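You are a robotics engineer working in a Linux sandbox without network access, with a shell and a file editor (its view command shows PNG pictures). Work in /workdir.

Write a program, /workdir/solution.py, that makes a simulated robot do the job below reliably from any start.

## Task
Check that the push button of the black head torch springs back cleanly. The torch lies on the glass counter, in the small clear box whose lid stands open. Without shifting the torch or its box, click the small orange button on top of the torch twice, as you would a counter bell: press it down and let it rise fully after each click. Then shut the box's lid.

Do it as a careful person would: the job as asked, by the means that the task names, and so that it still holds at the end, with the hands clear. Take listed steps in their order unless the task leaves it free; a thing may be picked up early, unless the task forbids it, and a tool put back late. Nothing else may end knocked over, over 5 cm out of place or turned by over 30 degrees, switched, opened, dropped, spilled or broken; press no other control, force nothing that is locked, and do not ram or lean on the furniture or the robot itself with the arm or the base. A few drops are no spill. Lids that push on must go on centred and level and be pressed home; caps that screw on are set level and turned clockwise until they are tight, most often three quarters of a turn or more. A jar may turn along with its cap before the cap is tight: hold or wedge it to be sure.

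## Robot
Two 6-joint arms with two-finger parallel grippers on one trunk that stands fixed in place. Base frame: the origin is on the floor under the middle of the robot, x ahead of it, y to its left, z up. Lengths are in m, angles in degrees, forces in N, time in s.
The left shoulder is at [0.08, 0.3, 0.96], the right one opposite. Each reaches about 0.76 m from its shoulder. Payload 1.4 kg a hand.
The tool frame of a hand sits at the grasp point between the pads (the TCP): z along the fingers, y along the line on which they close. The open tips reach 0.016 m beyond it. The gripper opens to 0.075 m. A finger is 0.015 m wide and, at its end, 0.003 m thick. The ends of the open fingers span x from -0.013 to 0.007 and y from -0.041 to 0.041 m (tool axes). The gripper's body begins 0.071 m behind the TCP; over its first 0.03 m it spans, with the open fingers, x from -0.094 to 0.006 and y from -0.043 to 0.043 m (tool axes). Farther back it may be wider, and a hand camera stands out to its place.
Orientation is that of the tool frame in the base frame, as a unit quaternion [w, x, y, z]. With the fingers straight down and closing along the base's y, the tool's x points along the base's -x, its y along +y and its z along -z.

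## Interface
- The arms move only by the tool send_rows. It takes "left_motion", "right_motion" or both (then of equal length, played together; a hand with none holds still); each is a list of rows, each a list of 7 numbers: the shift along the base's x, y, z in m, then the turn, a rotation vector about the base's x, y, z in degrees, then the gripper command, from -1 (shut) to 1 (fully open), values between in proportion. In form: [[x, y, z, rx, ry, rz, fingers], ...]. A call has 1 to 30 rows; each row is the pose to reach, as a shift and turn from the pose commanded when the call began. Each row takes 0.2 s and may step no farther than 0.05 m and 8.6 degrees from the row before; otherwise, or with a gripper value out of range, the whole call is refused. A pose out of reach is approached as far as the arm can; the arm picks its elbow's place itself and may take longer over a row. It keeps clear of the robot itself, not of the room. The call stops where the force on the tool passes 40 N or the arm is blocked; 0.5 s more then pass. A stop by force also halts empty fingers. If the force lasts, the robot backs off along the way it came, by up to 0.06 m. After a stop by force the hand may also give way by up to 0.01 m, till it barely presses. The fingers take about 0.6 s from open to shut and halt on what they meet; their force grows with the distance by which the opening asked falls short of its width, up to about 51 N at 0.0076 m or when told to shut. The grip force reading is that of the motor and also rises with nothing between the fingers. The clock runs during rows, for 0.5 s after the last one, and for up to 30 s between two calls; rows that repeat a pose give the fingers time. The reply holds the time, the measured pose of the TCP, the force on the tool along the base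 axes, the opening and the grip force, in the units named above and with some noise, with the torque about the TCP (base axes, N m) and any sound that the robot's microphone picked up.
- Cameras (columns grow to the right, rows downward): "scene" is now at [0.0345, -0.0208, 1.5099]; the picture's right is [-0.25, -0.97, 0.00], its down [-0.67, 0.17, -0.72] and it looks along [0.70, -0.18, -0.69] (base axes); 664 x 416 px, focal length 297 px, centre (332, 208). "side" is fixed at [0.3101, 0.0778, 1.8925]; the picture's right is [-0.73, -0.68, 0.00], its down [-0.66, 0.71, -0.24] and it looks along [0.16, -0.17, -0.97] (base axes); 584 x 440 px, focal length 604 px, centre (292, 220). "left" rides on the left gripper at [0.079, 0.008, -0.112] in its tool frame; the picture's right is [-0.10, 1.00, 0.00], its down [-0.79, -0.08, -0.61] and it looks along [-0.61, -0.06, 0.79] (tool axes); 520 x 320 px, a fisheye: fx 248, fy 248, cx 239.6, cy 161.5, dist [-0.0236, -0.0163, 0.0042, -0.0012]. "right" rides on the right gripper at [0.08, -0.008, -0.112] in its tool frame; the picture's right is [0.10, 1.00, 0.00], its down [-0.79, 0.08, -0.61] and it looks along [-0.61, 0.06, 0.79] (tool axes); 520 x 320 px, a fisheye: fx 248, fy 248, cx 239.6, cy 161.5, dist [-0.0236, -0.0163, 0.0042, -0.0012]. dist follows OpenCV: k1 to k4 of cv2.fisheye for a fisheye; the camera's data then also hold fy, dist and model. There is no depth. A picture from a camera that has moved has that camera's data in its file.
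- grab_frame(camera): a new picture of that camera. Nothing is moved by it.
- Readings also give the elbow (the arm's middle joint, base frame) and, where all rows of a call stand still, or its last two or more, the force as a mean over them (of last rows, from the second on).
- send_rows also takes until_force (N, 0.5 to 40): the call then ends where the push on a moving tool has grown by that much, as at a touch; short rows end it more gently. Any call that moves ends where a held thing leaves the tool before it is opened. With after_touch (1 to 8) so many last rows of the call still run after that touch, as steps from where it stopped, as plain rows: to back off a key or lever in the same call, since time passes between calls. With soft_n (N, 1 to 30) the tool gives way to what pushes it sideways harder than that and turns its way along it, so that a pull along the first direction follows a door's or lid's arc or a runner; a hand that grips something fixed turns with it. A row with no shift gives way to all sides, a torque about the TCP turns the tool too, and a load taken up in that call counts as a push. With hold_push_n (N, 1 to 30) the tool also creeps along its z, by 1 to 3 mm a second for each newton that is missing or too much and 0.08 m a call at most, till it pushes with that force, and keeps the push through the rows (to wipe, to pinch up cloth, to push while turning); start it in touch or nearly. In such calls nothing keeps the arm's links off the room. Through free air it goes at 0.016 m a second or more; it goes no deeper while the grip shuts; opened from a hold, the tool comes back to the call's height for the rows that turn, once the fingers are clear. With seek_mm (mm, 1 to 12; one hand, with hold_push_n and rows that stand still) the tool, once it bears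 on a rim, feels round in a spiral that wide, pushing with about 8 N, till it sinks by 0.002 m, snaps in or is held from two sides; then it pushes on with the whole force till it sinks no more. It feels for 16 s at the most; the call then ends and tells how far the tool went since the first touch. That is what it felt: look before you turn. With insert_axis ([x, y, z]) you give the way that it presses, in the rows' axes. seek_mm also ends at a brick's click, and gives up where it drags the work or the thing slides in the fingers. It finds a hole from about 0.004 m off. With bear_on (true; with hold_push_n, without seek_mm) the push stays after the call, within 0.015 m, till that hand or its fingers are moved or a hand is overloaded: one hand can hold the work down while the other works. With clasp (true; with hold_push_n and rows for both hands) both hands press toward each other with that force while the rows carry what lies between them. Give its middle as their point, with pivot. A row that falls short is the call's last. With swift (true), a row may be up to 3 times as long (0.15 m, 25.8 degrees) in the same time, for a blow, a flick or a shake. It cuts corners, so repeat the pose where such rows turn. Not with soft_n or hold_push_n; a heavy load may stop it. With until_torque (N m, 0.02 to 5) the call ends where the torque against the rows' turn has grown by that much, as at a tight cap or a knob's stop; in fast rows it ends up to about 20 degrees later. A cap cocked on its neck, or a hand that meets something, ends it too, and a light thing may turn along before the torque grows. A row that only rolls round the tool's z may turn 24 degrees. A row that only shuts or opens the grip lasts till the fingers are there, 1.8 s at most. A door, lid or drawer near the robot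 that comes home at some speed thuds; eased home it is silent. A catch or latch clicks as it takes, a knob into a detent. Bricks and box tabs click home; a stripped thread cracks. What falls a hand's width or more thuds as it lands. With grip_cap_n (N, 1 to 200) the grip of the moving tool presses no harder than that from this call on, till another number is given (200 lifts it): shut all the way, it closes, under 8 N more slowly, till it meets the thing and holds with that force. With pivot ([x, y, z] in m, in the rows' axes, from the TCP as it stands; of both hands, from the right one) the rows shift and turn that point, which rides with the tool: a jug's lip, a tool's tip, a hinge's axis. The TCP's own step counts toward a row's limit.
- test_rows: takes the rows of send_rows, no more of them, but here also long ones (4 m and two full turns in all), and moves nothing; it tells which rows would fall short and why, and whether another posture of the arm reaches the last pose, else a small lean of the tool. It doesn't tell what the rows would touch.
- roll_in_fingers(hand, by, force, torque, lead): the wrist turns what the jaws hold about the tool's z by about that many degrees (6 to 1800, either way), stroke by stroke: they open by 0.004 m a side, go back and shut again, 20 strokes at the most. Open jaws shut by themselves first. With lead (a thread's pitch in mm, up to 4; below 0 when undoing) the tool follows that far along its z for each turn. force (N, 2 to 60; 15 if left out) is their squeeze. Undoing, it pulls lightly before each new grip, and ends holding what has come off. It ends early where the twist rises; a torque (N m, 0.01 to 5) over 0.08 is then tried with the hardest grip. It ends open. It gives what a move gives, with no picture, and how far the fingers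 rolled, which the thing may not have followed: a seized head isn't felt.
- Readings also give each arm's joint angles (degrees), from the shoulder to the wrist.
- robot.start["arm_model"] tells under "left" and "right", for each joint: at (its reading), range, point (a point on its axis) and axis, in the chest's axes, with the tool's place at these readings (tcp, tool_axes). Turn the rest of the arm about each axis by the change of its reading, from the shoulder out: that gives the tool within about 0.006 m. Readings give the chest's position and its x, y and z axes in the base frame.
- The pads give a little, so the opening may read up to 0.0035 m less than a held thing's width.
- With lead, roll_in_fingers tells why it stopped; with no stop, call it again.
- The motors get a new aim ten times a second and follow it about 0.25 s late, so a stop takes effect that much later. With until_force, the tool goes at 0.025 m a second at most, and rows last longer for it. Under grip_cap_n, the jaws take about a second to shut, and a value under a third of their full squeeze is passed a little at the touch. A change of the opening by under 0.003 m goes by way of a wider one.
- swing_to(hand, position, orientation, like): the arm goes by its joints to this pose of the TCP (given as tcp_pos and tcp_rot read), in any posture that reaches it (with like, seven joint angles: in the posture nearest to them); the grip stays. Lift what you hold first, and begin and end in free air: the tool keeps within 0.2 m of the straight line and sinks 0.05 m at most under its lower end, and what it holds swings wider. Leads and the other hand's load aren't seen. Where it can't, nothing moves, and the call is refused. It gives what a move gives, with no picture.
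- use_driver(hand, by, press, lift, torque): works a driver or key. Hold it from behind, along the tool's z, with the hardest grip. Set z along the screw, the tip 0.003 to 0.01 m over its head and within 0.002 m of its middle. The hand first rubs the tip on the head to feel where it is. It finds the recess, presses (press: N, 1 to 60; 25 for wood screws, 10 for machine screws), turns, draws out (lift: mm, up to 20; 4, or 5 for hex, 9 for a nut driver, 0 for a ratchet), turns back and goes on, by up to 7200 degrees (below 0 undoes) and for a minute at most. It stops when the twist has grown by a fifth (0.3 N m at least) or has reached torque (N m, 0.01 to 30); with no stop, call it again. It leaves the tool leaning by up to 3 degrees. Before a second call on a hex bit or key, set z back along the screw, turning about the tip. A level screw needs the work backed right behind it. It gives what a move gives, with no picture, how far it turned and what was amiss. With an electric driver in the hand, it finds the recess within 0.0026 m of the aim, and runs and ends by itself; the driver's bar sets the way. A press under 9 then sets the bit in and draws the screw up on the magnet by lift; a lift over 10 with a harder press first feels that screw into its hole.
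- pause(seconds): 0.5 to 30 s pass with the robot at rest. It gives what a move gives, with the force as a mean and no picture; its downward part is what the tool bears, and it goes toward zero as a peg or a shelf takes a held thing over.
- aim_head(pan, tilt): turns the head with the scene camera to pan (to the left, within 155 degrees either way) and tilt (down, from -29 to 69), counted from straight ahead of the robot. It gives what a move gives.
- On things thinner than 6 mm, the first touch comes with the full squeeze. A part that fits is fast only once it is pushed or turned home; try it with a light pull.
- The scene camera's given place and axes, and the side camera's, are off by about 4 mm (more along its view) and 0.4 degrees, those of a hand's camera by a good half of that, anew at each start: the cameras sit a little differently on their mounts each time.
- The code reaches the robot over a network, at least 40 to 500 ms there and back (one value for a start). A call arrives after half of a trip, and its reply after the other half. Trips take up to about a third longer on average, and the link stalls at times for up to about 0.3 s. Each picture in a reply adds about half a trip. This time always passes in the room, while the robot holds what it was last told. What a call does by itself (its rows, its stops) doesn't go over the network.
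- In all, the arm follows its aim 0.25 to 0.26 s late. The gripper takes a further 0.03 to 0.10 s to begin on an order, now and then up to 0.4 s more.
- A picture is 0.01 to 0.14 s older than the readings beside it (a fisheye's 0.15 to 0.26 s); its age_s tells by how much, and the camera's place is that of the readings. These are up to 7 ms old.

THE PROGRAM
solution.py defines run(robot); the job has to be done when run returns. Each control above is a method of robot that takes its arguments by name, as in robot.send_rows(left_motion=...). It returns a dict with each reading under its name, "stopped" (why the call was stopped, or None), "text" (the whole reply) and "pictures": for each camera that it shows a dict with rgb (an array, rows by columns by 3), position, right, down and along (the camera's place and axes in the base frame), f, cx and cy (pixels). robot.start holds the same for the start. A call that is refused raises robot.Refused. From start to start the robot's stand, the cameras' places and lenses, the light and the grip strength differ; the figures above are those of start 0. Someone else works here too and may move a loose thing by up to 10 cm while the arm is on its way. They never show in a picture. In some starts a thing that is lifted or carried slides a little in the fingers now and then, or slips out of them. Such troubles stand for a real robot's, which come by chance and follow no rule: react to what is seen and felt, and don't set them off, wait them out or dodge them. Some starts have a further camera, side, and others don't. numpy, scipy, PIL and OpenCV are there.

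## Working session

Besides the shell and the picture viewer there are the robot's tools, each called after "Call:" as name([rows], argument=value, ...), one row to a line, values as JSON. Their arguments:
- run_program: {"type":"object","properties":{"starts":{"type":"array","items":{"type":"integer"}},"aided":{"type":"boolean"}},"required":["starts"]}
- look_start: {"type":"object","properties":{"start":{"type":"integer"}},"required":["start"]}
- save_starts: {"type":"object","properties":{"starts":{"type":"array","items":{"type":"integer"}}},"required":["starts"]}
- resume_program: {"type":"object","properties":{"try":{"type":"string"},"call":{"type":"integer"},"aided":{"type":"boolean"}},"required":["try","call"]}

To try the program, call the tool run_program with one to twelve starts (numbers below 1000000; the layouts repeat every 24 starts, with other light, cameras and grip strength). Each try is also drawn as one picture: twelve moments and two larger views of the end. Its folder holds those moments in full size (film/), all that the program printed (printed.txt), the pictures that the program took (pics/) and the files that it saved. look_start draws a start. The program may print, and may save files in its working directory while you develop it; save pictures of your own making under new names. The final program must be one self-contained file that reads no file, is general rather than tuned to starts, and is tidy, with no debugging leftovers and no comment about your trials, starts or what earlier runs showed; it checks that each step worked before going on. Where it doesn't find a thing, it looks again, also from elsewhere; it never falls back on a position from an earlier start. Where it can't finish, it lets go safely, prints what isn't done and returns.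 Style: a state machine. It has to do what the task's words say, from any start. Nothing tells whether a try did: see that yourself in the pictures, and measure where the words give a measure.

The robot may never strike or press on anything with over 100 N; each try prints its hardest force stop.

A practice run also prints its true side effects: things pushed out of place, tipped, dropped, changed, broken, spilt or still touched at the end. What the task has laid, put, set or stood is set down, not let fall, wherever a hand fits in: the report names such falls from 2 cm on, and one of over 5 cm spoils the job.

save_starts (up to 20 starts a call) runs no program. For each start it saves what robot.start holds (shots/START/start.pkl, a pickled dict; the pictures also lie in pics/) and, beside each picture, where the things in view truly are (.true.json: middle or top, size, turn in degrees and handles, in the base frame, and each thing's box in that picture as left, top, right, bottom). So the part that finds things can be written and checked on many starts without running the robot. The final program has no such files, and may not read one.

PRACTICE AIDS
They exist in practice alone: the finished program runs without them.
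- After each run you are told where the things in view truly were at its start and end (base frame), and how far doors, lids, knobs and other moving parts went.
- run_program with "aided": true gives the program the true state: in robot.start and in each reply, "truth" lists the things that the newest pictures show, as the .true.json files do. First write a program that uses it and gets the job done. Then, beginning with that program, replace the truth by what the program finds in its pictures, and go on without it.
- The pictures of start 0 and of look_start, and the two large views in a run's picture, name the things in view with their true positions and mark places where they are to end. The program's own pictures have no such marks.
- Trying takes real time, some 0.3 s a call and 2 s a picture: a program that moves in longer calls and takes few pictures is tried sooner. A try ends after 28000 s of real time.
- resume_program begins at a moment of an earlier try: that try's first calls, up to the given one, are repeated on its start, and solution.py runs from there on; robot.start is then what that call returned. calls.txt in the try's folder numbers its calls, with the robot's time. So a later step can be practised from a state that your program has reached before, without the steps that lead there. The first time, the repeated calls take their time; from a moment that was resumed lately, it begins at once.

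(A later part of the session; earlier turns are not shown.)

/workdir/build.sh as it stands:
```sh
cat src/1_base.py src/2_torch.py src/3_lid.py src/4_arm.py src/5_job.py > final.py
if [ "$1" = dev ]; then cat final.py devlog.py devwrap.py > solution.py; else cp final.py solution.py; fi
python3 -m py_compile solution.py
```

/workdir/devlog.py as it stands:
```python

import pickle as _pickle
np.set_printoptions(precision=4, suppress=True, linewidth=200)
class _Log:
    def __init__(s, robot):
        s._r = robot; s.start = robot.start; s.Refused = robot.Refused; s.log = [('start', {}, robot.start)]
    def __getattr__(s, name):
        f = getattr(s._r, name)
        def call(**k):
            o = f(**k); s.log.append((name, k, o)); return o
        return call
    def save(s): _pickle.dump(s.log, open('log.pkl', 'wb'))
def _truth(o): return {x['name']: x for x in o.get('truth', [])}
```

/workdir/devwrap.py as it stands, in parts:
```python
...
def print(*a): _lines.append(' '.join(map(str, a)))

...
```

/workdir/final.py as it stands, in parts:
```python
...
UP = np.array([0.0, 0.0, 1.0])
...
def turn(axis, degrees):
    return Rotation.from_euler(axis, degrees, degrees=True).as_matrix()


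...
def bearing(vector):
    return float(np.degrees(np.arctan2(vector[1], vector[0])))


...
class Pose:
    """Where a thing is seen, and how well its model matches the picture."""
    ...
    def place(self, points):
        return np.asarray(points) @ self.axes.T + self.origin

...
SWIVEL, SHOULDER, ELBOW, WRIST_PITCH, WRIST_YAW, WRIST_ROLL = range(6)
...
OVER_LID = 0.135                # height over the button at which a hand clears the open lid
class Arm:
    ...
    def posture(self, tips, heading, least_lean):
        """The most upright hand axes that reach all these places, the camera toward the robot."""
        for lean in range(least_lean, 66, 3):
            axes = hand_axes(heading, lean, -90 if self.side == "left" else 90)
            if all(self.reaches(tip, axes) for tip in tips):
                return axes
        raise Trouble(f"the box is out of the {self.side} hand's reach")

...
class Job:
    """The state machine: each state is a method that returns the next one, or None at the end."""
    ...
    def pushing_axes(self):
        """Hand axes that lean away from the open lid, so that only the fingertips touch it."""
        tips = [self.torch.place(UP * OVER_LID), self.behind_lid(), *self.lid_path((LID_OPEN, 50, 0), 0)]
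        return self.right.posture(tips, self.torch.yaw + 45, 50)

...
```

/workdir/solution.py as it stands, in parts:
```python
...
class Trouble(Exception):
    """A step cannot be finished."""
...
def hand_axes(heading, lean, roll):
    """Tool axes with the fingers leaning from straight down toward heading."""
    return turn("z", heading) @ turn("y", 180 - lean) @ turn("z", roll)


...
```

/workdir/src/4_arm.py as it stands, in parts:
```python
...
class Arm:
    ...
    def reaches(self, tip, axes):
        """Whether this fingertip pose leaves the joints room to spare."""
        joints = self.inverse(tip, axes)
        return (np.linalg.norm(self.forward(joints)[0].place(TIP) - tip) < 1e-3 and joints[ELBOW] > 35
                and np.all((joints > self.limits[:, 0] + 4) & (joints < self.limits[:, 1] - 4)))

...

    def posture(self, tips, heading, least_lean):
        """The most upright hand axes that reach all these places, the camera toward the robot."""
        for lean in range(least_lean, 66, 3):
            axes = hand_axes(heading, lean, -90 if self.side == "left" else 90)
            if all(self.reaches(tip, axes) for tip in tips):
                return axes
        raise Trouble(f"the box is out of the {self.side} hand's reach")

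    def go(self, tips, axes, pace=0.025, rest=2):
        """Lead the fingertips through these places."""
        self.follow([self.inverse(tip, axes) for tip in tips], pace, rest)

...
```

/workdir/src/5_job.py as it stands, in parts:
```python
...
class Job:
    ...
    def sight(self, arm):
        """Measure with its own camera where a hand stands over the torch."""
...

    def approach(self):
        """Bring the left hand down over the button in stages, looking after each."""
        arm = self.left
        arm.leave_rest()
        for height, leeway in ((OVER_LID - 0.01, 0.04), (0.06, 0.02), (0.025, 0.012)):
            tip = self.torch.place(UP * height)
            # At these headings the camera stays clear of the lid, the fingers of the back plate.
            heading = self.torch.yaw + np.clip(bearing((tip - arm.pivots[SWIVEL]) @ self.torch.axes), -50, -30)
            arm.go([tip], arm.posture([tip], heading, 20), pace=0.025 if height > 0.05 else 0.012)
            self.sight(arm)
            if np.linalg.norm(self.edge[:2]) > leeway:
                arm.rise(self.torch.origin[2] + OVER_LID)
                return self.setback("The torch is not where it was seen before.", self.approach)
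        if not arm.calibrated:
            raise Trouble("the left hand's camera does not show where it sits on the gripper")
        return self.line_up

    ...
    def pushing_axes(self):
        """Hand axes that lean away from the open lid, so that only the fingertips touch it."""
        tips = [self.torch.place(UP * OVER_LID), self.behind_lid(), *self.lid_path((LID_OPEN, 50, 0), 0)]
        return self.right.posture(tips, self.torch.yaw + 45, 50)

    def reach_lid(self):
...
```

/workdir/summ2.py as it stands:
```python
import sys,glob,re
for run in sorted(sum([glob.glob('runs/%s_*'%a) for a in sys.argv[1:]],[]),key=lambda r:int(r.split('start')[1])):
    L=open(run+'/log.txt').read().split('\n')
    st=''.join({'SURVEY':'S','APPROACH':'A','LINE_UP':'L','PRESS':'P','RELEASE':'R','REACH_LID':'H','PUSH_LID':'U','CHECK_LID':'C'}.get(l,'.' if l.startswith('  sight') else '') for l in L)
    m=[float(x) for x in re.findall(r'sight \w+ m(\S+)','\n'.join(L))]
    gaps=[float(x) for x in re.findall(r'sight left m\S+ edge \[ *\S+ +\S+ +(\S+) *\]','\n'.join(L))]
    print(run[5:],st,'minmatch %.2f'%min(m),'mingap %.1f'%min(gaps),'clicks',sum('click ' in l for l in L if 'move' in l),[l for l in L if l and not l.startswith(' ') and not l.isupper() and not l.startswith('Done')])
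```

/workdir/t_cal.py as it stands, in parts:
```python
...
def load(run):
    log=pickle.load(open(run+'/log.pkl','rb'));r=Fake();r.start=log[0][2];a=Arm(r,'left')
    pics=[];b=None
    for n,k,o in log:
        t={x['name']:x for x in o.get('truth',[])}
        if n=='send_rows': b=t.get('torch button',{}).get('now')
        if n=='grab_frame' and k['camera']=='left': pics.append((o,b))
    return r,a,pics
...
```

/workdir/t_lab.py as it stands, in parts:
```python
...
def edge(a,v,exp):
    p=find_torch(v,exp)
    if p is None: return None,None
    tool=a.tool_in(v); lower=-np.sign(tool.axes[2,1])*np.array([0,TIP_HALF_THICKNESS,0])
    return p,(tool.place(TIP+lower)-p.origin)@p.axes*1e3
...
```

Call:
run_program(starts=[100,101,102,103,104,105,106,107,108,109,110,111])

```text
start 100: the program ran to its end; ended at 88 s after 49 calls; force stops 0; side effects: none; picture: runs/030_start100/film.png
truly, at the start (base frame, m): torch box lid middle [0.595, -0.049, 0.993], turned to 105.0 degrees (shut 0.0, open 105.0); silver middle frame middle [0.696, 0.212, 0.903], turned -2.0 degrees; head torch middle [0.594, 0.02, 0.923], turned -90.0 degrees; clear torch box middle [0.595, 0.02, 0.923], turned -90.0 degrees
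truly, at the end (base frame, m): torch button middle [0.588, 0.02, 0.939], slid to -0.0 (shut 0.0, open 0.002); torch box lid middle [0.595, 0.022, 0.953], turned to -0.0 degrees (shut 0.0, open 105.0); head torch middle [0.594, 0.02, 0.923], turned -90.0 degrees; clear torch box middle [0.595, 0.02, 0.923], turned -90.0 degrees; silver middle frame middle [0.696, 0.212, 0.903], turned -2.0 degrees
truly, parts that move: torch box lid turns from 0 (shut) to 105 (open) degrees: 105 at the start, -0 to 105 on the way, -0 at the end; tweezers leg turns from 0 (shut) to 3 (open) degrees: 3 at the start, 3 to 3 on the way, 3 at the end; swivel cap turns from 0 (shut) to 360 (open) degrees: 0 at the start, 0 to 0 on the way, 0 at the end; torch button slides from 0 (shut) to 2 (open) mm: -0 at the start, -0 to 1.5 on the way, -0 at the end
Done: the button was clicked twice and the lid is shut.

start 101: the program ran to its end; ended at 107 s after 70 calls; force stops 0; side effects: none; picture: runs/030_start101/film.png
truly, at the start (base frame, m): torch box lid middle [0.545, -0.049, 0.993], turned to 105.0 degrees (shut 0.0, open 105.0); head torch middle [0.544, 0.02, 0.923], turned -90.0 degrees; clear torch box middle [0.545, 0.02, 0.923], turned -90.0 degrees; silver middle frame middle [0.646, 0.212, 0.903], turned -2.0 degrees; phone battery middle [0.692, -0.171, 0.907], turned -36.0 degrees; white foam sheet middle [0.685, -0.195, 0.766], turned -90.0 degrees; grey back cover middle [0.651, 0.037, 0.901], turned -179.0 degrees; opened phone middle [0.699, -0.161, 0.908], turned -36.0 degrees; red work mat top [0.713, -0.273, 0.903], turned -90.0 degrees; plum 6.5 inch screen guard middle [0.7, -0.364, 0.9], turned -77.0 degrees; white foam sheet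 middle [0.712, 0.26, 0.766], turned -90.0 degrees
truly, at the end (base frame, m): torch button middle [0.538, 0.02, 0.939], slid to -0.0 (shut 0.0, open 0.002); torch box lid middle [0.545, 0.022, 0.953], turned to -0.0 degrees (shut 0.0, open 105.0); head torch middle [0.544, 0.02, 0.923], turned -90.0 degrees; clear torch box middle [0.545, 0.02, 0.923], turned -90.0 degrees; silver middle frame middle [0.646, 0.212, 0.903], turned -2.0 degrees; phone battery middle [0.692, -0.171, 0.907], turned -36.0 degrees; grey back cover middle [0.651, 0.037, 0.901], turned -179.0 degrees; opened phone middle [0.699, -0.161, 0.908], turned -36.0 degrees; red work mat top [0.713, -0.273, 0.903], turned -90.0 degrees; plum 6.5 inch screen guard middle [0.7, -0.364, 0.9], turned -77.0 degrees
truly, parts that move: torch box lid turns from 0 (shut) to 105 (open) degrees: 105 at the start, -0 to 105 on the way, -0 at the end; tweezers leg turns from 0 (shut) to 3 (open) degrees: 3 at the start, 3 to 3 on the way, 3 at the end; swivel cap turns from 0 (shut) to 360 (open) degrees: 0 at the start, 0 to 0 on the way, 0 at the end; torch button slides from 0 (shut) to 2 (open) mm: -0 at the start, -0 to 1.5 on the way, -0 at the end
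Done: the button was clicked twice and the lid is shut.

start 102: the program ran to its end; ended at 111 s after 65 calls; force stops 0; side effects: none; picture: runs/030_start102/film.png
truly, at the start (base frame, m): torch box lid middle [0.595, -0.049, 0.993], turned to 105.0 degrees (shut 0.0, open 105.0); head torch middle [0.594, 0.02, 0.923], turned -90.0 degrees; silver middle frame middle [0.696, 0.212, 0.903], turned -2.0 degrees; clear torch box middle [0.595, 0.02, 0.923], turned -90.0 degrees; plum 6.5 inch screen guard middle [0.75, -0.364, 0.9], turned -77.0 degrees
truly, at the end (base frame, m): torch button middle [0.589, 0.019, 0.939], slid to -0.0 (shut 0.0, open 0.002); torch box lid middle [0.595, 0.022, 0.953], turned to -0.0 degrees (shut 0.0, open 105.0); head torch middle [0.595, 0.019, 0.923], turned -90.0 degrees; clear torch box middle [0.595, 0.02, 0.923], turned -90.0 degrees; silver middle frame middle [0.696, 0.212, 0.903], turned -2.0 degrees
truly, parts that move: torch box lid turns from 0 (shut) to 105 (open) degrees: 105 at the start, -0 to 105 on the way, -0 at the end; tweezers leg turns from 0 (shut) to 3 (open) degrees: 3 at the start, 3 to 3 on the way, 3 at the end; swivel cap turns from 0 (shut) to 360 (open) degrees: 0 at the start, 0 to 0 on the way, 0 at the end; torch button slides from 0 (shut) to 2 (open) mm: -0 at the start, -0 to 1.5 on the way, -0 at the end
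Done: the button was clicked twice and the lid is shut.

start 103: the program ran to its end; ended at 90 s after 47 calls; force stops 0; side effects: none; picture: runs/030_start103/film.png
truly, at the start (base frame, m): torch box lid middle [0.545, -0.049, 0.993], turned to 105.0 degrees (shut 0.0, open 105.0); head torch middle [0.544, 0.02, 0.923], turned -90.0 degrees; clear torch box middle [0.545, 0.02, 0.923], turned -90.0 degrees; silver middle frame middle [0.646, 0.212, 0.903], turned -2.0 degrees; phone battery middle [0.692, -0.171, 0.907], turned -36.0 degrees; white foam sheet middle [0.685, -0.195, 0.766], turned -90.0 degrees; grey back cover middle [0.651, 0.037, 0.901], turned -179.0 degrees; red work mat top [0.713, -0.273, 0.903], turned -90.0 degrees; opened phone middle [0.699, -0.161, 0.908], turned -36.0 degrees; plum 6.5 inch screen guard middle [0.7, -0.364, 0.9], turned -77.0 degrees; white foam sheet middle [0.712, 0.26, 0.766], turned -90.0 degrees
truly, at the end (base frame, m): torch button middle [0.538, 0.02, 0.939], slid to -0.0 (shut 0.0, open 0.002); torch box lid middle [0.545, 0.022, 0.953], turned to -0.0 degrees (shut 0.0, open 105.0); head torch middle [0.544, 0.02, 0.923], turned -90.0 degrees; clear torch box middle [0.545, 0.02, 0.923], turned -90.0 degrees; silver middle frame middle [0.646, 0.212, 0.903], turned -2.0 degrees; phone battery middle [0.692, -0.171, 0.907], turned -36.0 degrees; grey back cover middle [0.651, 0.037, 0.901], turned -179.0 degrees; opened phone middle [0.699, -0.161, 0.908], turned -36.0 degrees; red work mat top [0.713, -0.273, 0.903], turned -90.0 degrees; plum 6.5 inch screen guard middle [0.7, -0.364, 0.9], turned -77.0 degrees
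truly, parts that move: torch box lid turns from 0 (shut) to 105 (open) degrees: 105 at the start, -0 to 105 on the way, -0 at the end; tweezers leg turns from 0 (shut) to 3 (open) degrees: 3 at the start, 3 to 3 on the way, 3 at the end; swivel cap turns from 0 (shut) to 360 (open) degrees: 0 at the start, 0 to 0 on the way, 0 at the end; torch button slides from 0 (shut) to 2 (open) mm: -0 at the start, -0 to 1.5 on the way, -0 at the end
Done: the button was clicked twice and the lid is shut.

start 104: the program ran to its end; ended at 96 s after 56 calls; force stops 0; side effects: none; picture: runs/030_start104/film.png
truly, at the start (base frame, m): torch box lid middle [0.595, -0.049, 0.993], turned to 105.0 degrees (shut 0.0, open 105.0); silver middle frame middle [0.696, 0.212, 0.903], turned -2.0 degrees; head torch middle [0.594, 0.02, 0.923], turned -90.0 degrees; clear torch box middle [0.595, 0.02, 0.923], turned -90.0 degrees; plum 6.5 inch screen guard middle [0.75, -0.364, 0.9], turned -77.0 degrees
truly, at the end (base frame, m): torch button middle [0.587, 0.02, 0.939], slid to -0.0 (shut 0.0, open 0.002); torch box lid middle [0.595, 0.022, 0.953], turned to -0.0 degrees (shut 0.0, open 105.0); head torch middle [0.594, 0.02, 0.923], turned -90.0 degrees; silver middle frame middle [0.696, 0.212, 0.903], turned -2.0 degrees; clear torch box middle [0.595, 0.02, 0.923], turned -90.0 degrees
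truly, parts that move: torch box lid turns from 0 (shut) to 105 (open) degrees: 105 at the start, -0 to 105 on the way, -0 at the end; tweezers leg turns from 0 (shut) to 3 (open) degrees: 3 at the start, 3 to 3 on the way, 3 at the end; swivel cap turns from 0 (shut) to 360 (open) degrees: 0 at the start, 0 to 0 on the way, 0 at the end; torch button slides from 0 (shut) to 2 (open) mm: -0 at the start, -0 to 1.5 on the way, -0 at the end
Done: the button was clicked twice and the lid is shut.

start 105: the program ran to its end; ended at 101 s after 53 calls; force stops 0; side effects: none; picture: runs/030_start105/film.png
truly, at the start (base frame, m): torch box lid middle [0.495, 0.001, 0.993], turned to 105.0 degrees (shut 0.0, open 105.0); head torch middle [0.494, 0.07, 0.923], turned -90.0 degrees; clear torch box middle [0.495, 0.07, 0.923], turned -90.0 degrees; silver middle frame middle [0.596, 0.262, 0.903], turned -2.0 degrees; grey back cover middle [0.601, 0.087, 0.901], turned -179.0 degrees; red peel tab middle [0.707, 0.222, 0.909], turned -161.0 degrees; gold-edged phone case middle [0.715, 0.376, 0.905], turned -25.0 degrees; white foam sheet middle [0.662, 0.31, 0.766], turned -90.0 degrees; old screen middle [0.661, -0.415, 0.901], turned -91.0 degrees; black phone middle [0.729, 0.246, 0.904], turned -99.0 degrees
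truly, at the end (base frame, m): torch button middle [0.488, 0.07, 0.939], slid to -0.0 (shut 0.0, open 0.002); torch box lid middle [0.495, 0.072, 0.953], turned to -0.0 degrees (shut 0.0, open 105.0); head torch middle [0.494, 0.07, 0.923], turned -90.0 degrees; clear torch box middle [0.495, 0.07, 0.923], turned -90.0 degrees; silver middle frame middle [0.596, 0.262, 0.903], turned -2.0 degrees; grey back cover middle [0.601, 0.087, 0.901], turned -179.0 degrees; red peel tab middle [0.707, 0.222, 0.909], turned -161.0 degrees; gold-edged phone case middle [0.715, 0.376, 0.905], turned -25.0 degrees; old screen middle [0.661, -0.415, 0.901], turned -91.0 degrees; white foam sheet middle [0.662, 0.31, 0.766], turned -90.0 degrees; black phone middle [0.729, 0.246, 0.904], turned -99.0 degrees
truly, parts that move: torch box lid turns from 0 (shut) to 105 (open) degrees: 105 at the start, -0 to 105 on the way, -0 at the end; tweezers leg turns from 0 (shut) to 3 (open) degrees: 3 at the start, 3 to 3 on the way, 3 at the end; swivel cap turns from 0 (shut) to 360 (open) degrees: 0 at the start, 0 to 0 on the way, 0 at the end; torch button slides from 0 (shut) to 2 (open) mm: -0 at the start, -0 to 1.5 on the way, -0 at the end
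Done: the button was clicked twice and the lid is shut.

start 106: the program ran to its end; ended at 87 s after 49 calls; force stops 0; side effects: none; picture: runs/030_start106/film.png
truly, at the start (base frame, m): torch box lid middle [0.595, -0.049, 0.993], turned to 105.0 degrees (shut 0.0, open 105.0); silver middle frame middle [0.696, 0.212, 0.903], turned -2.0 degrees; head torch middle [0.594, 0.02, 0.923], turned -90.0 degrees; clear torch box middle [0.595, 0.02, 0.923], turned -90.0 degrees; plum 6.5 inch screen guard middle [0.75, -0.364, 0.9], turned -77.0 degrees
truly, at the end (base frame, m): torch button middle [0.588, 0.02, 0.939], slid to -0.0 (shut 0.0, open 0.002); torch box lid middle [0.595, 0.022, 0.953], turned to -0.0 degrees (shut 0.0, open 105.0); head torch middle [0.594, 0.02, 0.923], turned -90.0 degrees; clear torch box middle [0.595, 0.02, 0.923], turned -90.0 degrees; silver middle frame middle [0.696, 0.212, 0.903], turned -2.0 degrees
truly, parts that move: torch box lid turns from 0 (shut) to 105 (open) degrees: 105 at the start, -0 to 105 on the way, -0 at the end; tweezers leg turns from 0 (shut) to 3 (open) degrees: 3 at the start, 3 to 3 on the way, 3 at the end; swivel cap turns from 0 (shut) to 360 (open) degrees: 0 at the start, 0 to 0 on the way, 0 at the end; torch button slides from 0 (shut) to 2 (open) mm: -0 at the start, -0 to 1.5 on the way, -0 at the end
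Done: the button was clicked twice and the lid is shut.

start 107: the program ran to its end; ended at 94 s after 52 calls; force stops 0; side effects: none; picture: runs/030_start107/film.png
truly, at the start (base frame, m): torch box lid middle [0.545, -0.049, 0.993], turned to 105.0 degrees (shut 0.0, open 105.0); head torch middle [0.544, 0.02, 0.923], turned -90.0 degrees; clear torch box middle [0.545, 0.02, 0.923], turned -90.0 degrees; silver middle frame middle [0.646, 0.212, 0.903], turned -2.0 degrees; phone battery middle [0.692, -0.171, 0.907], turned -36.0 degrees; white foam sheet middle [0.685, -0.195, 0.766], turned -90.0 degrees; grey back cover middle [0.651, 0.037, 0.901], turned -179.0 degrees; red work mat top [0.713, -0.273, 0.903], turned -90.0 degrees; opened phone middle [0.699, -0.161, 0.908], turned -36.0 degrees; plum 6.5 inch screen guard middle [0.7, -0.364, 0.9], turned -77.0 degrees; white foam sheet middle [0.712, 0.26, 0.766], turned -90.0 degrees
truly, at the end (base frame, m): torch button middle [0.538, 0.02, 0.939], slid to -0.0 (shut 0.0, open 0.002); torch box lid middle [0.545, 0.022, 0.953], turned to -0.0 degrees (shut 0.0, open 105.0); head torch middle [0.544, 0.02, 0.923], turned -90.0 degrees; clear torch box middle [0.545, 0.02, 0.923], turned -90.0 degrees; silver middle frame middle [0.646, 0.212, 0.903], turned -2.0 degrees; phone battery middle [0.692, -0.171, 0.907], turned -36.0 degrees; opened phone middle [0.699, -0.161, 0.908], turned -36.0 degrees; red work mat top [0.713, -0.273, 0.903], turned -90.0 degrees; grey back cover middle [0.651, 0.037, 0.901], turned -179.0 degrees; plum 6.5 inch screen guard middle [0.7, -0.364, 0.9], turned -77.0 degrees
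truly, parts that move: torch box lid turns from 0 (shut) to 105 (open) degrees: 105 at the start, -0 to 105 on the way, -0 at the end; tweezers leg turns from 0 (shut) to 3 (open) degrees: 3 at the start, 3 to 3 on the way, 3 at the end; swivel cap turns from 0 (shut) to 360 (open) degrees: 0 at the start, 0 to 0 on the way, 0 at the end; torch button slides from 0 (shut) to 2 (open) mm: -0 at the start, -0 to 1.5 on the way, -0 at the end
Done: the button was clicked twice and the lid is shut.

start 108: the program ran to its end; ended at 88 s after 44 calls; force stops 0; side effects: none; picture: runs/030_start108/film.png
truly, at the start (base frame, m): torch box lid middle [0.495, 0.001, 0.993], turned to 105.0 degrees (shut 0.0, open 105.0); head torch middle [0.494, 0.07, 0.923], turned -90.0 degrees; clear torch box middle [0.495, 0.07, 0.923], turned -90.0 degrees; silver middle frame middle [0.596, 0.262, 0.903], turned -2.0 degrees; grey back cover middle [0.601, 0.087, 0.901], turned -179.0 degrees; red peel tab middle [0.707, 0.222, 0.909], turned -161.0 degrees; gold-edged phone case middle [0.715, 0.376, 0.905], turned -25.0 degrees; old screen middle [0.661, -0.415, 0.901], turned -91.0 degrees; white foam sheet middle [0.662, 0.31, 0.766], turned -90.0 degrees; black phone middle [0.729, 0.246, 0.904], turned -99.0 degrees
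truly, at the end (base frame, m): torch button middle [0.487, 0.07, 0.939], slid to -0.0 (shut 0.0, open 0.002); torch box lid middle [0.495, 0.072, 0.953], turned to -0.0 degrees (shut 0.0, open 105.0); head torch middle [0.494, 0.07, 0.923], turned -90.0 degrees; clear torch box middle [0.495, 0.07, 0.923], turned -90.0 degrees; silver middle frame middle [0.596, 0.262, 0.903], turned -2.0 degrees; grey back cover middle [0.601, 0.087, 0.901], turned -179.0 degrees; red peel tab middle [0.707, 0.222, 0.909], turned -161.0 degrees; gold-edged phone case middle [0.715, 0.376, 0.905], turned -25.0 degrees; old screen middle [0.661, -0.415, 0.901], turned -91.0 degrees; white foam sheet middle [0.662, 0.31, 0.766], turned -90.0 degrees; black phone middle [0.729, 0.246, 0.904], turned -99.0 degrees; white glue tube middle [0.67, -0.411, 0.914], turned -78.0 degrees
truly, parts that move: torch box lid turns from 0 (shut) to 105 (open) degrees: 105 at the start, -0 to 105 on the way, -0 at the end; tweezers leg turns from 0 (shut) to 3 (open) degrees: 3 at the start, 3 to 3 on the way, 3 at the end; swivel cap turns from 0 (shut) to 360 (open) degrees: 0 at the start, 0 to 0 on the way, 0 at the end; torch button slides from 0 (shut) to 2 (open) mm: -0 at the start, -0 to 1.5 on the way, -0 at the end
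Done: the button was clicked twice and the lid is shut.

start 109: the program ran to its end; ended at 88 s after 46 calls; force stops 0; side effects: none; picture: runs/030_start109/film.png
truly, at the start (base frame, m): torch box lid middle [0.495, -0.049, 0.993], turned to 105.0 degrees (shut 0.0, open 105.0); silver middle frame middle [0.596, 0.212, 0.903], turned -2.0 degrees; head torch middle [0.494, 0.02, 0.923], turned -90.0 degrees; clear torch box middle [0.495, 0.02, 0.923], turned -90.0 degrees; grey back cover middle [0.601, 0.037, 0.901], turned -179.0 degrees; gold-edged phone case middle [0.715, 0.326, 0.905], turned -25.0 degrees; red peel tab middle [0.707, 0.172, 0.909], turned -161.0 degrees; old screen middle [0.661, -0.465, 0.901], turned -91.0 degrees; plum 6.5 inch screen guard middle [0.65, -0.364, 0.9], turned -77.0 degrees; white foam sheet middle [0.662, 0.26, 0.766], turned -90.0 degrees
truly, at the end (base frame, m): torch button middle [0.488, 0.02, 0.939], slid to -0.0 (shut 0.0, open 0.002); torch box lid middle [0.495, 0.022, 0.953], turned to -0.0 degrees (shut 0.0, open 105.0); silver middle frame middle [0.596, 0.212, 0.903], turned -2.0 degrees; head torch middle [0.494, 0.02, 0.923], turned -90.0 degrees; clear torch box middle [0.495, 0.02, 0.923], turned -90.0 degrees; grey back cover middle [0.601, 0.037, 0.901], turned -179.0 degrees; gold-edged phone case middle [0.715, 0.326, 0.905], turned -25.0 degrees; red peel tab middle [0.707, 0.172, 0.909], turned -161.0 degrees; old screen middle [0.661, -0.465, 0.901], turned -91.0 degrees; plum 6.5 inch screen guard middle [0.65, -0.364, 0.9], turned -77.0 degrees; white foam sheet middle [0.662, 0.26, 0.766], turned -90.0 degrees
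truly, parts that move: torch box lid turns from 0 (shut) to 105 (open) degrees: 105 at the start, -0 to 105 on the way, -0 at the end; tweezers leg turns from 0 (shut) to 3 (open) degrees: 3 at the start, 3 to 3 on the way, 3 at the end; swivel cap turns from 0 (shut) to 360 (open) degrees: 0 at the start, 0 to 0 on the way, 0 at the end; torch button slides from 0 (shut) to 2 (open) mm: -0 at the start, -0 to 1.5 on the way, -0 at the end
Done: the button was clicked twice and the lid is shut.

start 110: the program ran to its end; ended at 90 s after 50 calls; force stops 0; side effects: none; picture: runs/030_start110/film.png
truly, at the start (base frame, m): torch box lid middle [0.545, -0.049, 0.993], turned to 105.0 degrees (shut 0.0, open 105.0); head torch middle [0.544, 0.02, 0.923], turned -90.0 degrees; clear torch box middle [0.545, 0.02, 0.923], turned -90.0 degrees; silver middle frame middle [0.646, 0.212, 0.903], turned -2.0 degrees; phone battery middle [0.692, -0.171, 0.907], turned -36.0 degrees; grey back cover middle [0.651, 0.037, 0.901], turned -179.0 degrees; white foam sheet middle [0.685, -0.195, 0.766], turned -90.0 degrees; red work mat top [0.713, -0.273, 0.903], turned -90.0 degrees; opened phone middle [0.699, -0.161, 0.908], turned -36.0 degrees; plum 6.5 inch screen guard middle [0.7, -0.364, 0.9], turned -77.0 degrees; white foam sheet middle [0.712, 0.26, 0.766], turned -90.0 degrees
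truly, at the end (base frame, m): torch button middle [0.537, 0.02, 0.939], slid to -0.0 (shut 0.0, open 0.002); torch box lid middle [0.545, 0.022, 0.953], turned to -0.0 degrees (shut 0.0, open 105.0); head torch middle [0.543, 0.02, 0.923], turned -90.0 degrees; clear torch box middle [0.545, 0.02, 0.923], turned -90.0 degrees; silver middle frame middle [0.646, 0.212, 0.903], turned -2.0 degrees; phone battery middle [0.692, -0.171, 0.907], turned -36.0 degrees; grey back cover middle [0.651, 0.037, 0.901], turned -179.0 degrees; opened phone middle [0.699, -0.161, 0.908], turned -36.0 degrees; red work mat top [0.713, -0.273, 0.903], turned -90.0 degrees; plum 6.5 inch screen guard middle [0.7, -0.364, 0.9], turned -77.0 degrees
truly, parts that move: torch box lid turns from 0 (shut) to 105 (open) degrees: 105 at the start, -0 to 105 on the way, -0 at the end; tweezers leg turns from 0 (shut) to 3 (open) degrees: 3 at the start, 3 to 3 on the way, 3 at the end; swivel cap turns from 0 (shut) to 360 (open) degrees: 0 at the start, 0 to 0 on the way, 0 at the end; torch button slides from 0 (shut) to 2 (open) mm: -0 at the start, -0 to 1.5 on the way, -0 at the end
Done: the button was clicked twice and the lid is shut.

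start 111: the program ran to its end; ended at 100 s after 56 calls; force stops 0; side effects: none; picture: runs/030_start111/film.png
truly, at the start (base frame, m): torch box lid middle [0.545, -0.049, 0.993], turned to 105.0 degrees (shut 0.0, open 105.0); head torch middle [0.544, 0.02, 0.923], turned -90.0 degrees; clear torch box middle [0.545, 0.02, 0.923], turned -90.0 degrees; silver middle frame middle [0.646, 0.212, 0.903], turned -2.0 degrees; phone battery middle [0.692, -0.171, 0.907], turned -36.0 degrees; white foam sheet middle [0.685, -0.195, 0.766], turned -90.0 degrees; grey back cover middle [0.651, 0.037, 0.901], turned -179.0 degrees; red work mat top [0.713, -0.273, 0.903], turned -90.0 degrees; opened phone middle [0.699, -0.161, 0.908], turned -36.0 degrees; plum 6.5 inch screen guard middle [0.7, -0.364, 0.9], turned -77.0 degrees; white foam sheet middle [0.712, 0.26, 0.766], turned -90.0 degrees
truly, at the end (base frame, m): torch button middle [0.538, 0.02, 0.939], slid to -0.0 (shut 0.0, open 0.002); torch box lid middle [0.545, 0.022, 0.953], turned to -0.0 degrees (shut 0.0, open 105.0); head torch middle [0.544, 0.02, 0.923], turned -90.0 degrees; clear torch box middle [0.545, 0.02, 0.923], turned -90.0 degrees; silver middle frame middle [0.646, 0.212, 0.903], turned -2.0 degrees; phone battery middle [0.692, -0.171, 0.907], turned -36.0 degrees; grey back cover middle [0.651, 0.037, 0.901], turned -179.0 degrees; opened phone middle [0.699, -0.161, 0.908], turned -36.0 degrees; red work mat top [0.713, -0.273, 0.903], turned -90.0 degrees; plum 6.5 inch screen guard middle [0.7, -0.364, 0.9], turned -77.0 degrees
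truly, parts that move: torch box lid turns from 0 (shut) to 105 (open) degrees: 105 at the start, -0 to 105 on the way, -0 at the end; tweezers leg turns from 0 (shut) to 3 (open) degrees: 3 at the start, 3 to 3 on the way, 3 at the end; swivel cap turns from 0 (shut) to 360 (open) degrees: 0 at the start, 0 to 0 on the way, 0 at the end; torch button slides from 0 (shut) to 2 (open) mm: -0 at the start, -0 to 1.5 on the way, -0 at the end
Done: the button was clicked twice and the lid is shut.
```

```bash
cd /workdir; cp final.py v/final_030.py; python3 summ2.py 030; grep -h "lid angle" runs/030_*/log.txt | sort | uniq -c; for f in runs/030_*/log.txt; do grep -h "sight right" $f; done | cut -c1-130
```

```text
030_start100 SA...L..PR.LPR.SH.UC minmatch 0.95 mingap 12.5 clicks 3 []
030_start101 SA...L..PR.L.....PR.SH.UC minmatch 0.96 mingap 5.3 clicks 3 []
030_start102 SA...L.....PR.L..PR.SH.UC minmatch 0.94 mingap 15.6 clicks 3 []
030_start103 SA...L..PR.LPR.SH.UC minmatch 0.99 mingap 12.6 clicks 3 []
030_start104 SA...L..PR.L..PR.SH.UC minmatch 0.95 mingap 8.5 clicks 3 []
030_start105 SA...L..PR.L.PR.SH.UC minmatch 0.93 mingap 10.4 clicks 3 []
030_start106 SA...L..PR.LPR.SH.UC minmatch 0.94 mingap 7.6 clicks 3 []
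030_start107 SA...L..PR.L..PR.SH.UC minmatch 0.92 mingap 15.5 clicks 3 []
030_start108 SA...L.PR.LPR.SH.UC minmatch 0.95 mingap 12.9 clicks 3 []
030_start109 SA...L..PR.LPR.SH.UC minmatch 0.98 mingap 14.4 clicks 3 []
030_start110 SA...L..PR.L.PR.SH.UC minmatch 0.96 mingap 5.6 clicks 3 []
030_start111 SA...L..PR.L..PR.SH.UC minmatch 0.92 mingap 7.4 clicks 3 []
     11   lid angle 0
      1   lid angle 2
  sight right m1.00 edge [ -4.7  -4.1 158.2] torch [599.9  22.1 931.8] yaw-0.6 [ 5.   1.8 -0.3] 
  sight right m1.00 edge [-10.9  -7.5 149.7] torch [541.4  27.2 938.2] yaw0.9 [-2.3  2.8  1.3] 
  sight right m1.00 edge [-12.8  -6.2 146.5] torch [593.6  22.9 939.4] yaw0.3 [-1.8 -0.2 -2.7] 
  sight right m1.00 edge [ -1.9  -1.6 147.5] torch [540.1  21.6 940.8] yaw0.9 [-0.7  0.3  4.3] 
  sight right m1.00 edge [ -2.2  -3.5 145.1] torch [588.3  22.2 945.5] yaw2.2 [-1.7  0.7  0.4] 
  sight right m1.00 edge [  3.4  -5.2 143.8] torch [490.2  72.8 946.1] yaw-0.3 [-2.2  1.3  0.5] 
  sight right m1.00 edge [  5.   -1.4 142.9] torch [586.9  20.1 947.4] yaw1.5 [ 1.   4.4 -0.4] 
  sight right m1.00 edge [  9.2  -1.6 135.4] torch [533.8  25.7 953.2] yaw1.3 [2.2 1.4 2. ] 
  sight right m1.00 edge [ -3.   -4.9 134.9] torch [485.7  76.2 952.7] yaw0.1 [ 1.   1.5 -3.3] 
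  sight right m1.00 edge [ -6.4  -4.2 137.6] torch [487.7  20.1 945.8] yaw1.5 [-0.9  1.9  1.6] 
  sight right m1.00 edge [ -3.6  -3.5 156.8] torch [542.9  21.3 932.2] yaw1.2 [-3.1  1.6  3.5] 
  sight right m1.00 edge [ -3.9  -8.6 151.3] torch [541.8  21.7 938.3] yaw0.9 [-0.9  3.1 -1.9] 
```

```bash
cd /workdir; cat > t_reach.py <<'E'
import pickle
exec(open('final.py').read())
class R: 
    start=pickle.load(open('shots/0/start.pkl','rb'))
J=Job(R)
for yaw in (-30,0,30):
    print('yaw',yaw)
    for x in (.44,.494,.544,.594,.644,.694):
        row=[]
        for y in (-.13,-.08,-.03,.02,.07,.12,.17):
            J.torch=Pose(np.array([x-.006,y,.941]),turn('z',yaw)); arm=J.left; o=''
            try:
                for h in (OVER_LID-.01,.06,.025):
                    tip=J.torch.place(UP*h)
                    heading=J.torch.yaw+np.clip(bearing((tip-arm.pivots[SWIVEL])@J.torch.axes),-50,-30)
                    ax=arm.posture([tip],heading,20)
                o+='%2.0f'%np.degrees(np.arccos(-ax[2,2]))
            except Trouble: o+='--'
            try: o+='/%2.0f'%np.degrees(np.arccos(-J.pushing_axes()[2,2]))
            except Trouble: o+='/--'
            row.append(o)
        print(x,' '.join(row))
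E
time python3 t_reach.py
```

```text
yaw -30
0.44 29/50 23/50 20/50 20/50 20/50 20/59 20/65
0.494 38/50 32/50 26/50 20/50 20/50 20/50 20/56
0.544 47/50 41/50 35/50 32/50 29/50 26/50 26/59
0.594 --/50 53/50 47/50 44/50 41/53 41/59 41/--
0.644 --/50 --/50 --/50 --/56 --/59 --/-- --/--
0.694 --/53 --/56 --/59 --/65 --/-- --/-- --/--
yaw 0
0.44 26/50 20/50 20/50 20/50 20/50 20/50 20/50
0.494 32/50 26/50 20/50 20/50 20/50 20/50 20/50
0.544 41/50 35/50 29/50 23/50 20/50 20/53 20/59
0.594 50/53 41/50 35/50 32/53 29/56 26/62 23/--
0.644 --/65 50/62 44/59 41/62 38/65 35/-- 35/--
0.694 --/-- --/-- --/-- 53/-- 50/-- 47/-- 47/--
yaw 30
0.44 47/-- 20/62 20/53 20/53 20/53 20/53 20/56
0.494 32/-- 23/-- 20/-- 20/-- 20/65 20/-- 20/--
0.544 38/-- 32/-- 26/-- 20/-- 20/-- 20/-- 20/--
0.594 47/-- 41/-- 35/-- 29/-- 26/-- 23/-- 20/--
0.644 --/-- 50/-- 44/-- 38/-- 35/-- 32/-- 29/--
0.694 --/-- --/-- 53/-- 50/-- 47/-- 44/-- 41/--
real	0m27.532s
user	0m27.076s
sys	0m0.138s
```

```bash
cd /workdir; python3 - <<'E'
s=open('src/4_arm.py').read()
a=s.index('    def posture(self'); b=s.index('    def go(self')
s=s[:a]+'''    def posture(self, tips, choices):
        """Hand axes that reach all these places, for the first (heading, least lean) that can."""
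        for heading, least_lean in choices:
            for lean in range(least_lean, 66, 3):
                axes = hand_axes(heading, lean, -90 if self.side == "left" else 90)
                if all(self.reaches(tip, axes) for tip in tips):
                    return axes
        raise Trouble(f"the box is out of the {self.side} hand's reach")

'''+s[b:]
open('src/4_arm.py','w').write(s)
s=open('src/5_job.py').read()
a=s.index("            # At these headings"); b=s.index("            self.sight(arm)\n            if np.linalg.norm(self.edge[:2]) > leeway")
s=s[:a]+"            arm.go([tip], self.pressing_axes(tip), pace=0.025 if height > 0.05 else 0.012)\n"+s[b:]
s=s.replace('''    def approach(self):''','''    def pressing_axes(self, tip):
        """Hand axes that keep the camera clear of the lid, and the fingers of the back plate."""
        outward = bearing((tip - self.left.pivots[SWIVEL]) @ self.torch.axes)
        return self.left.posture([tip], [(self.torch.yaw + np.clip(outward, -50, -30), 20)])

    def approach(self):''')
s=s.replace('''        return self.right.posture(tips, self.torch.yaw + 45, 50)
''','''        choices = ((45, 50), (35, 56), (25, 62), (58, 47))
        return self.right.posture(tips, [(self.torch.yaw + heading, lean) for heading, lean in choices])
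''')
open('src/5_job.py','w').write(s)
s=open('t_reach.py').read()
s=s.replace("ax=arm.posture([tip],heading,20)","ax=J.pressing_axes(tip)").replace("(-30,0,30)","(-20,0,20,35)")
open('t_reach.py','w').write(s)
E
sh build.sh dev; python3 t_reach.py
cat > exp14.py <<'E'

_survey0=Job.survey
def _survey(self):
    nxt=_survey0(self)
    if not hasattr(self,'faked'): self.faked=set(); self.rng=np.random.default_rng(int(abs(self.overview.origin[1])*1e7))
    if nxt.__name__ not in self.faked:
        self.faked.add(nxt.__name__)
        a=self.rng.uniform(0,2*np.pi); r=self.rng.uniform(.05,.1)
        d=np.array([r*np.cos(a),r*np.sin(a),0]); yaw=self.rng.uniform(-15,15)
        if self.overview.origin[0]+d[0]>.62: d[0]=-d[0]
        print('Fake',nxt.__name__,(d*1e3).round(),round(yaw))
        self.torch=self.overview=Pose(self.overview.origin+d,turn('z',yaw)@self.overview.axes)
    return nxt
_survey.__name__='survey'
Job.survey=_survey
E
cat exp14.py >> solution.py
```

```text
yaw -20
0.44 26/50 20/50 20/50 20/50 20/50 20/50 20/50
0.494 35/50 29/50 23/50 20/50 20/50 20/50 20/50
0.544 44/50 38/50 32/50 29/50 23/50 20/50 20/56
0.594 53/50 47/50 41/50 38/50 35/53 35/59 32/65
0.644 --/50 --/50 53/53 50/56 47/62 47/-- 47/--
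0.694 --/56 --/59 --/62 --/65 --/-- --/-- --/--
yaw 0
0.44 26/50 20/50 20/50 20/50 20/50 20/50 20/50
0.494 32/50 26/50 20/50 20/50 20/50 20/50 20/50
0.544 41/50 35/50 29/50 23/50 20/50 20/53 20/59
0.594 50/53 41/50 35/50 32/53 29/56 26/62 23/65
0.644 --/65 50/62 44/59 41/62 38/65 35/-- 35/--
0.694 --/62 --/65 --/65 53/65 50/-- 47/-- 47/--
yaw 20
0.44 23/53 20/50 20/50 20/50 20/50 20/50 20/50
0.494 32/65 23/56 20/53 20/50 20/50 20/53 20/56
0.544 38/62 32/56 26/65 23/62 20/62 20/65 20/62
0.594 47/62 41/62 35/62 32/65 26/65 23/62 20/--
0.644 --/-- 50/-- 44/-- 41/-- 35/-- 32/-- 29/--
0.694 --/-- --/-- 56/-- 50/-- 47/-- 44/-- 41/--
yaw 35
0.44 62/65 53/56 20/65 20/62 20/59 20/62 20/65
0.494 50/62 23/62 20/65 20/65 20/62 20/65 20/62
0.544 38/-- 32/-- 26/-- 20/65 20/65 20/-- 20/--
0.594 47/-- 41/-- 35/-- 29/-- 26/-- 23/-- 20/--
0.644 --/-- 50/-- 44/-- 38/-- 35/-- 32/-- 29/--
0.694 --/-- --/-- 53/-- 50/-- 44/-- 41/-- 41/--
```

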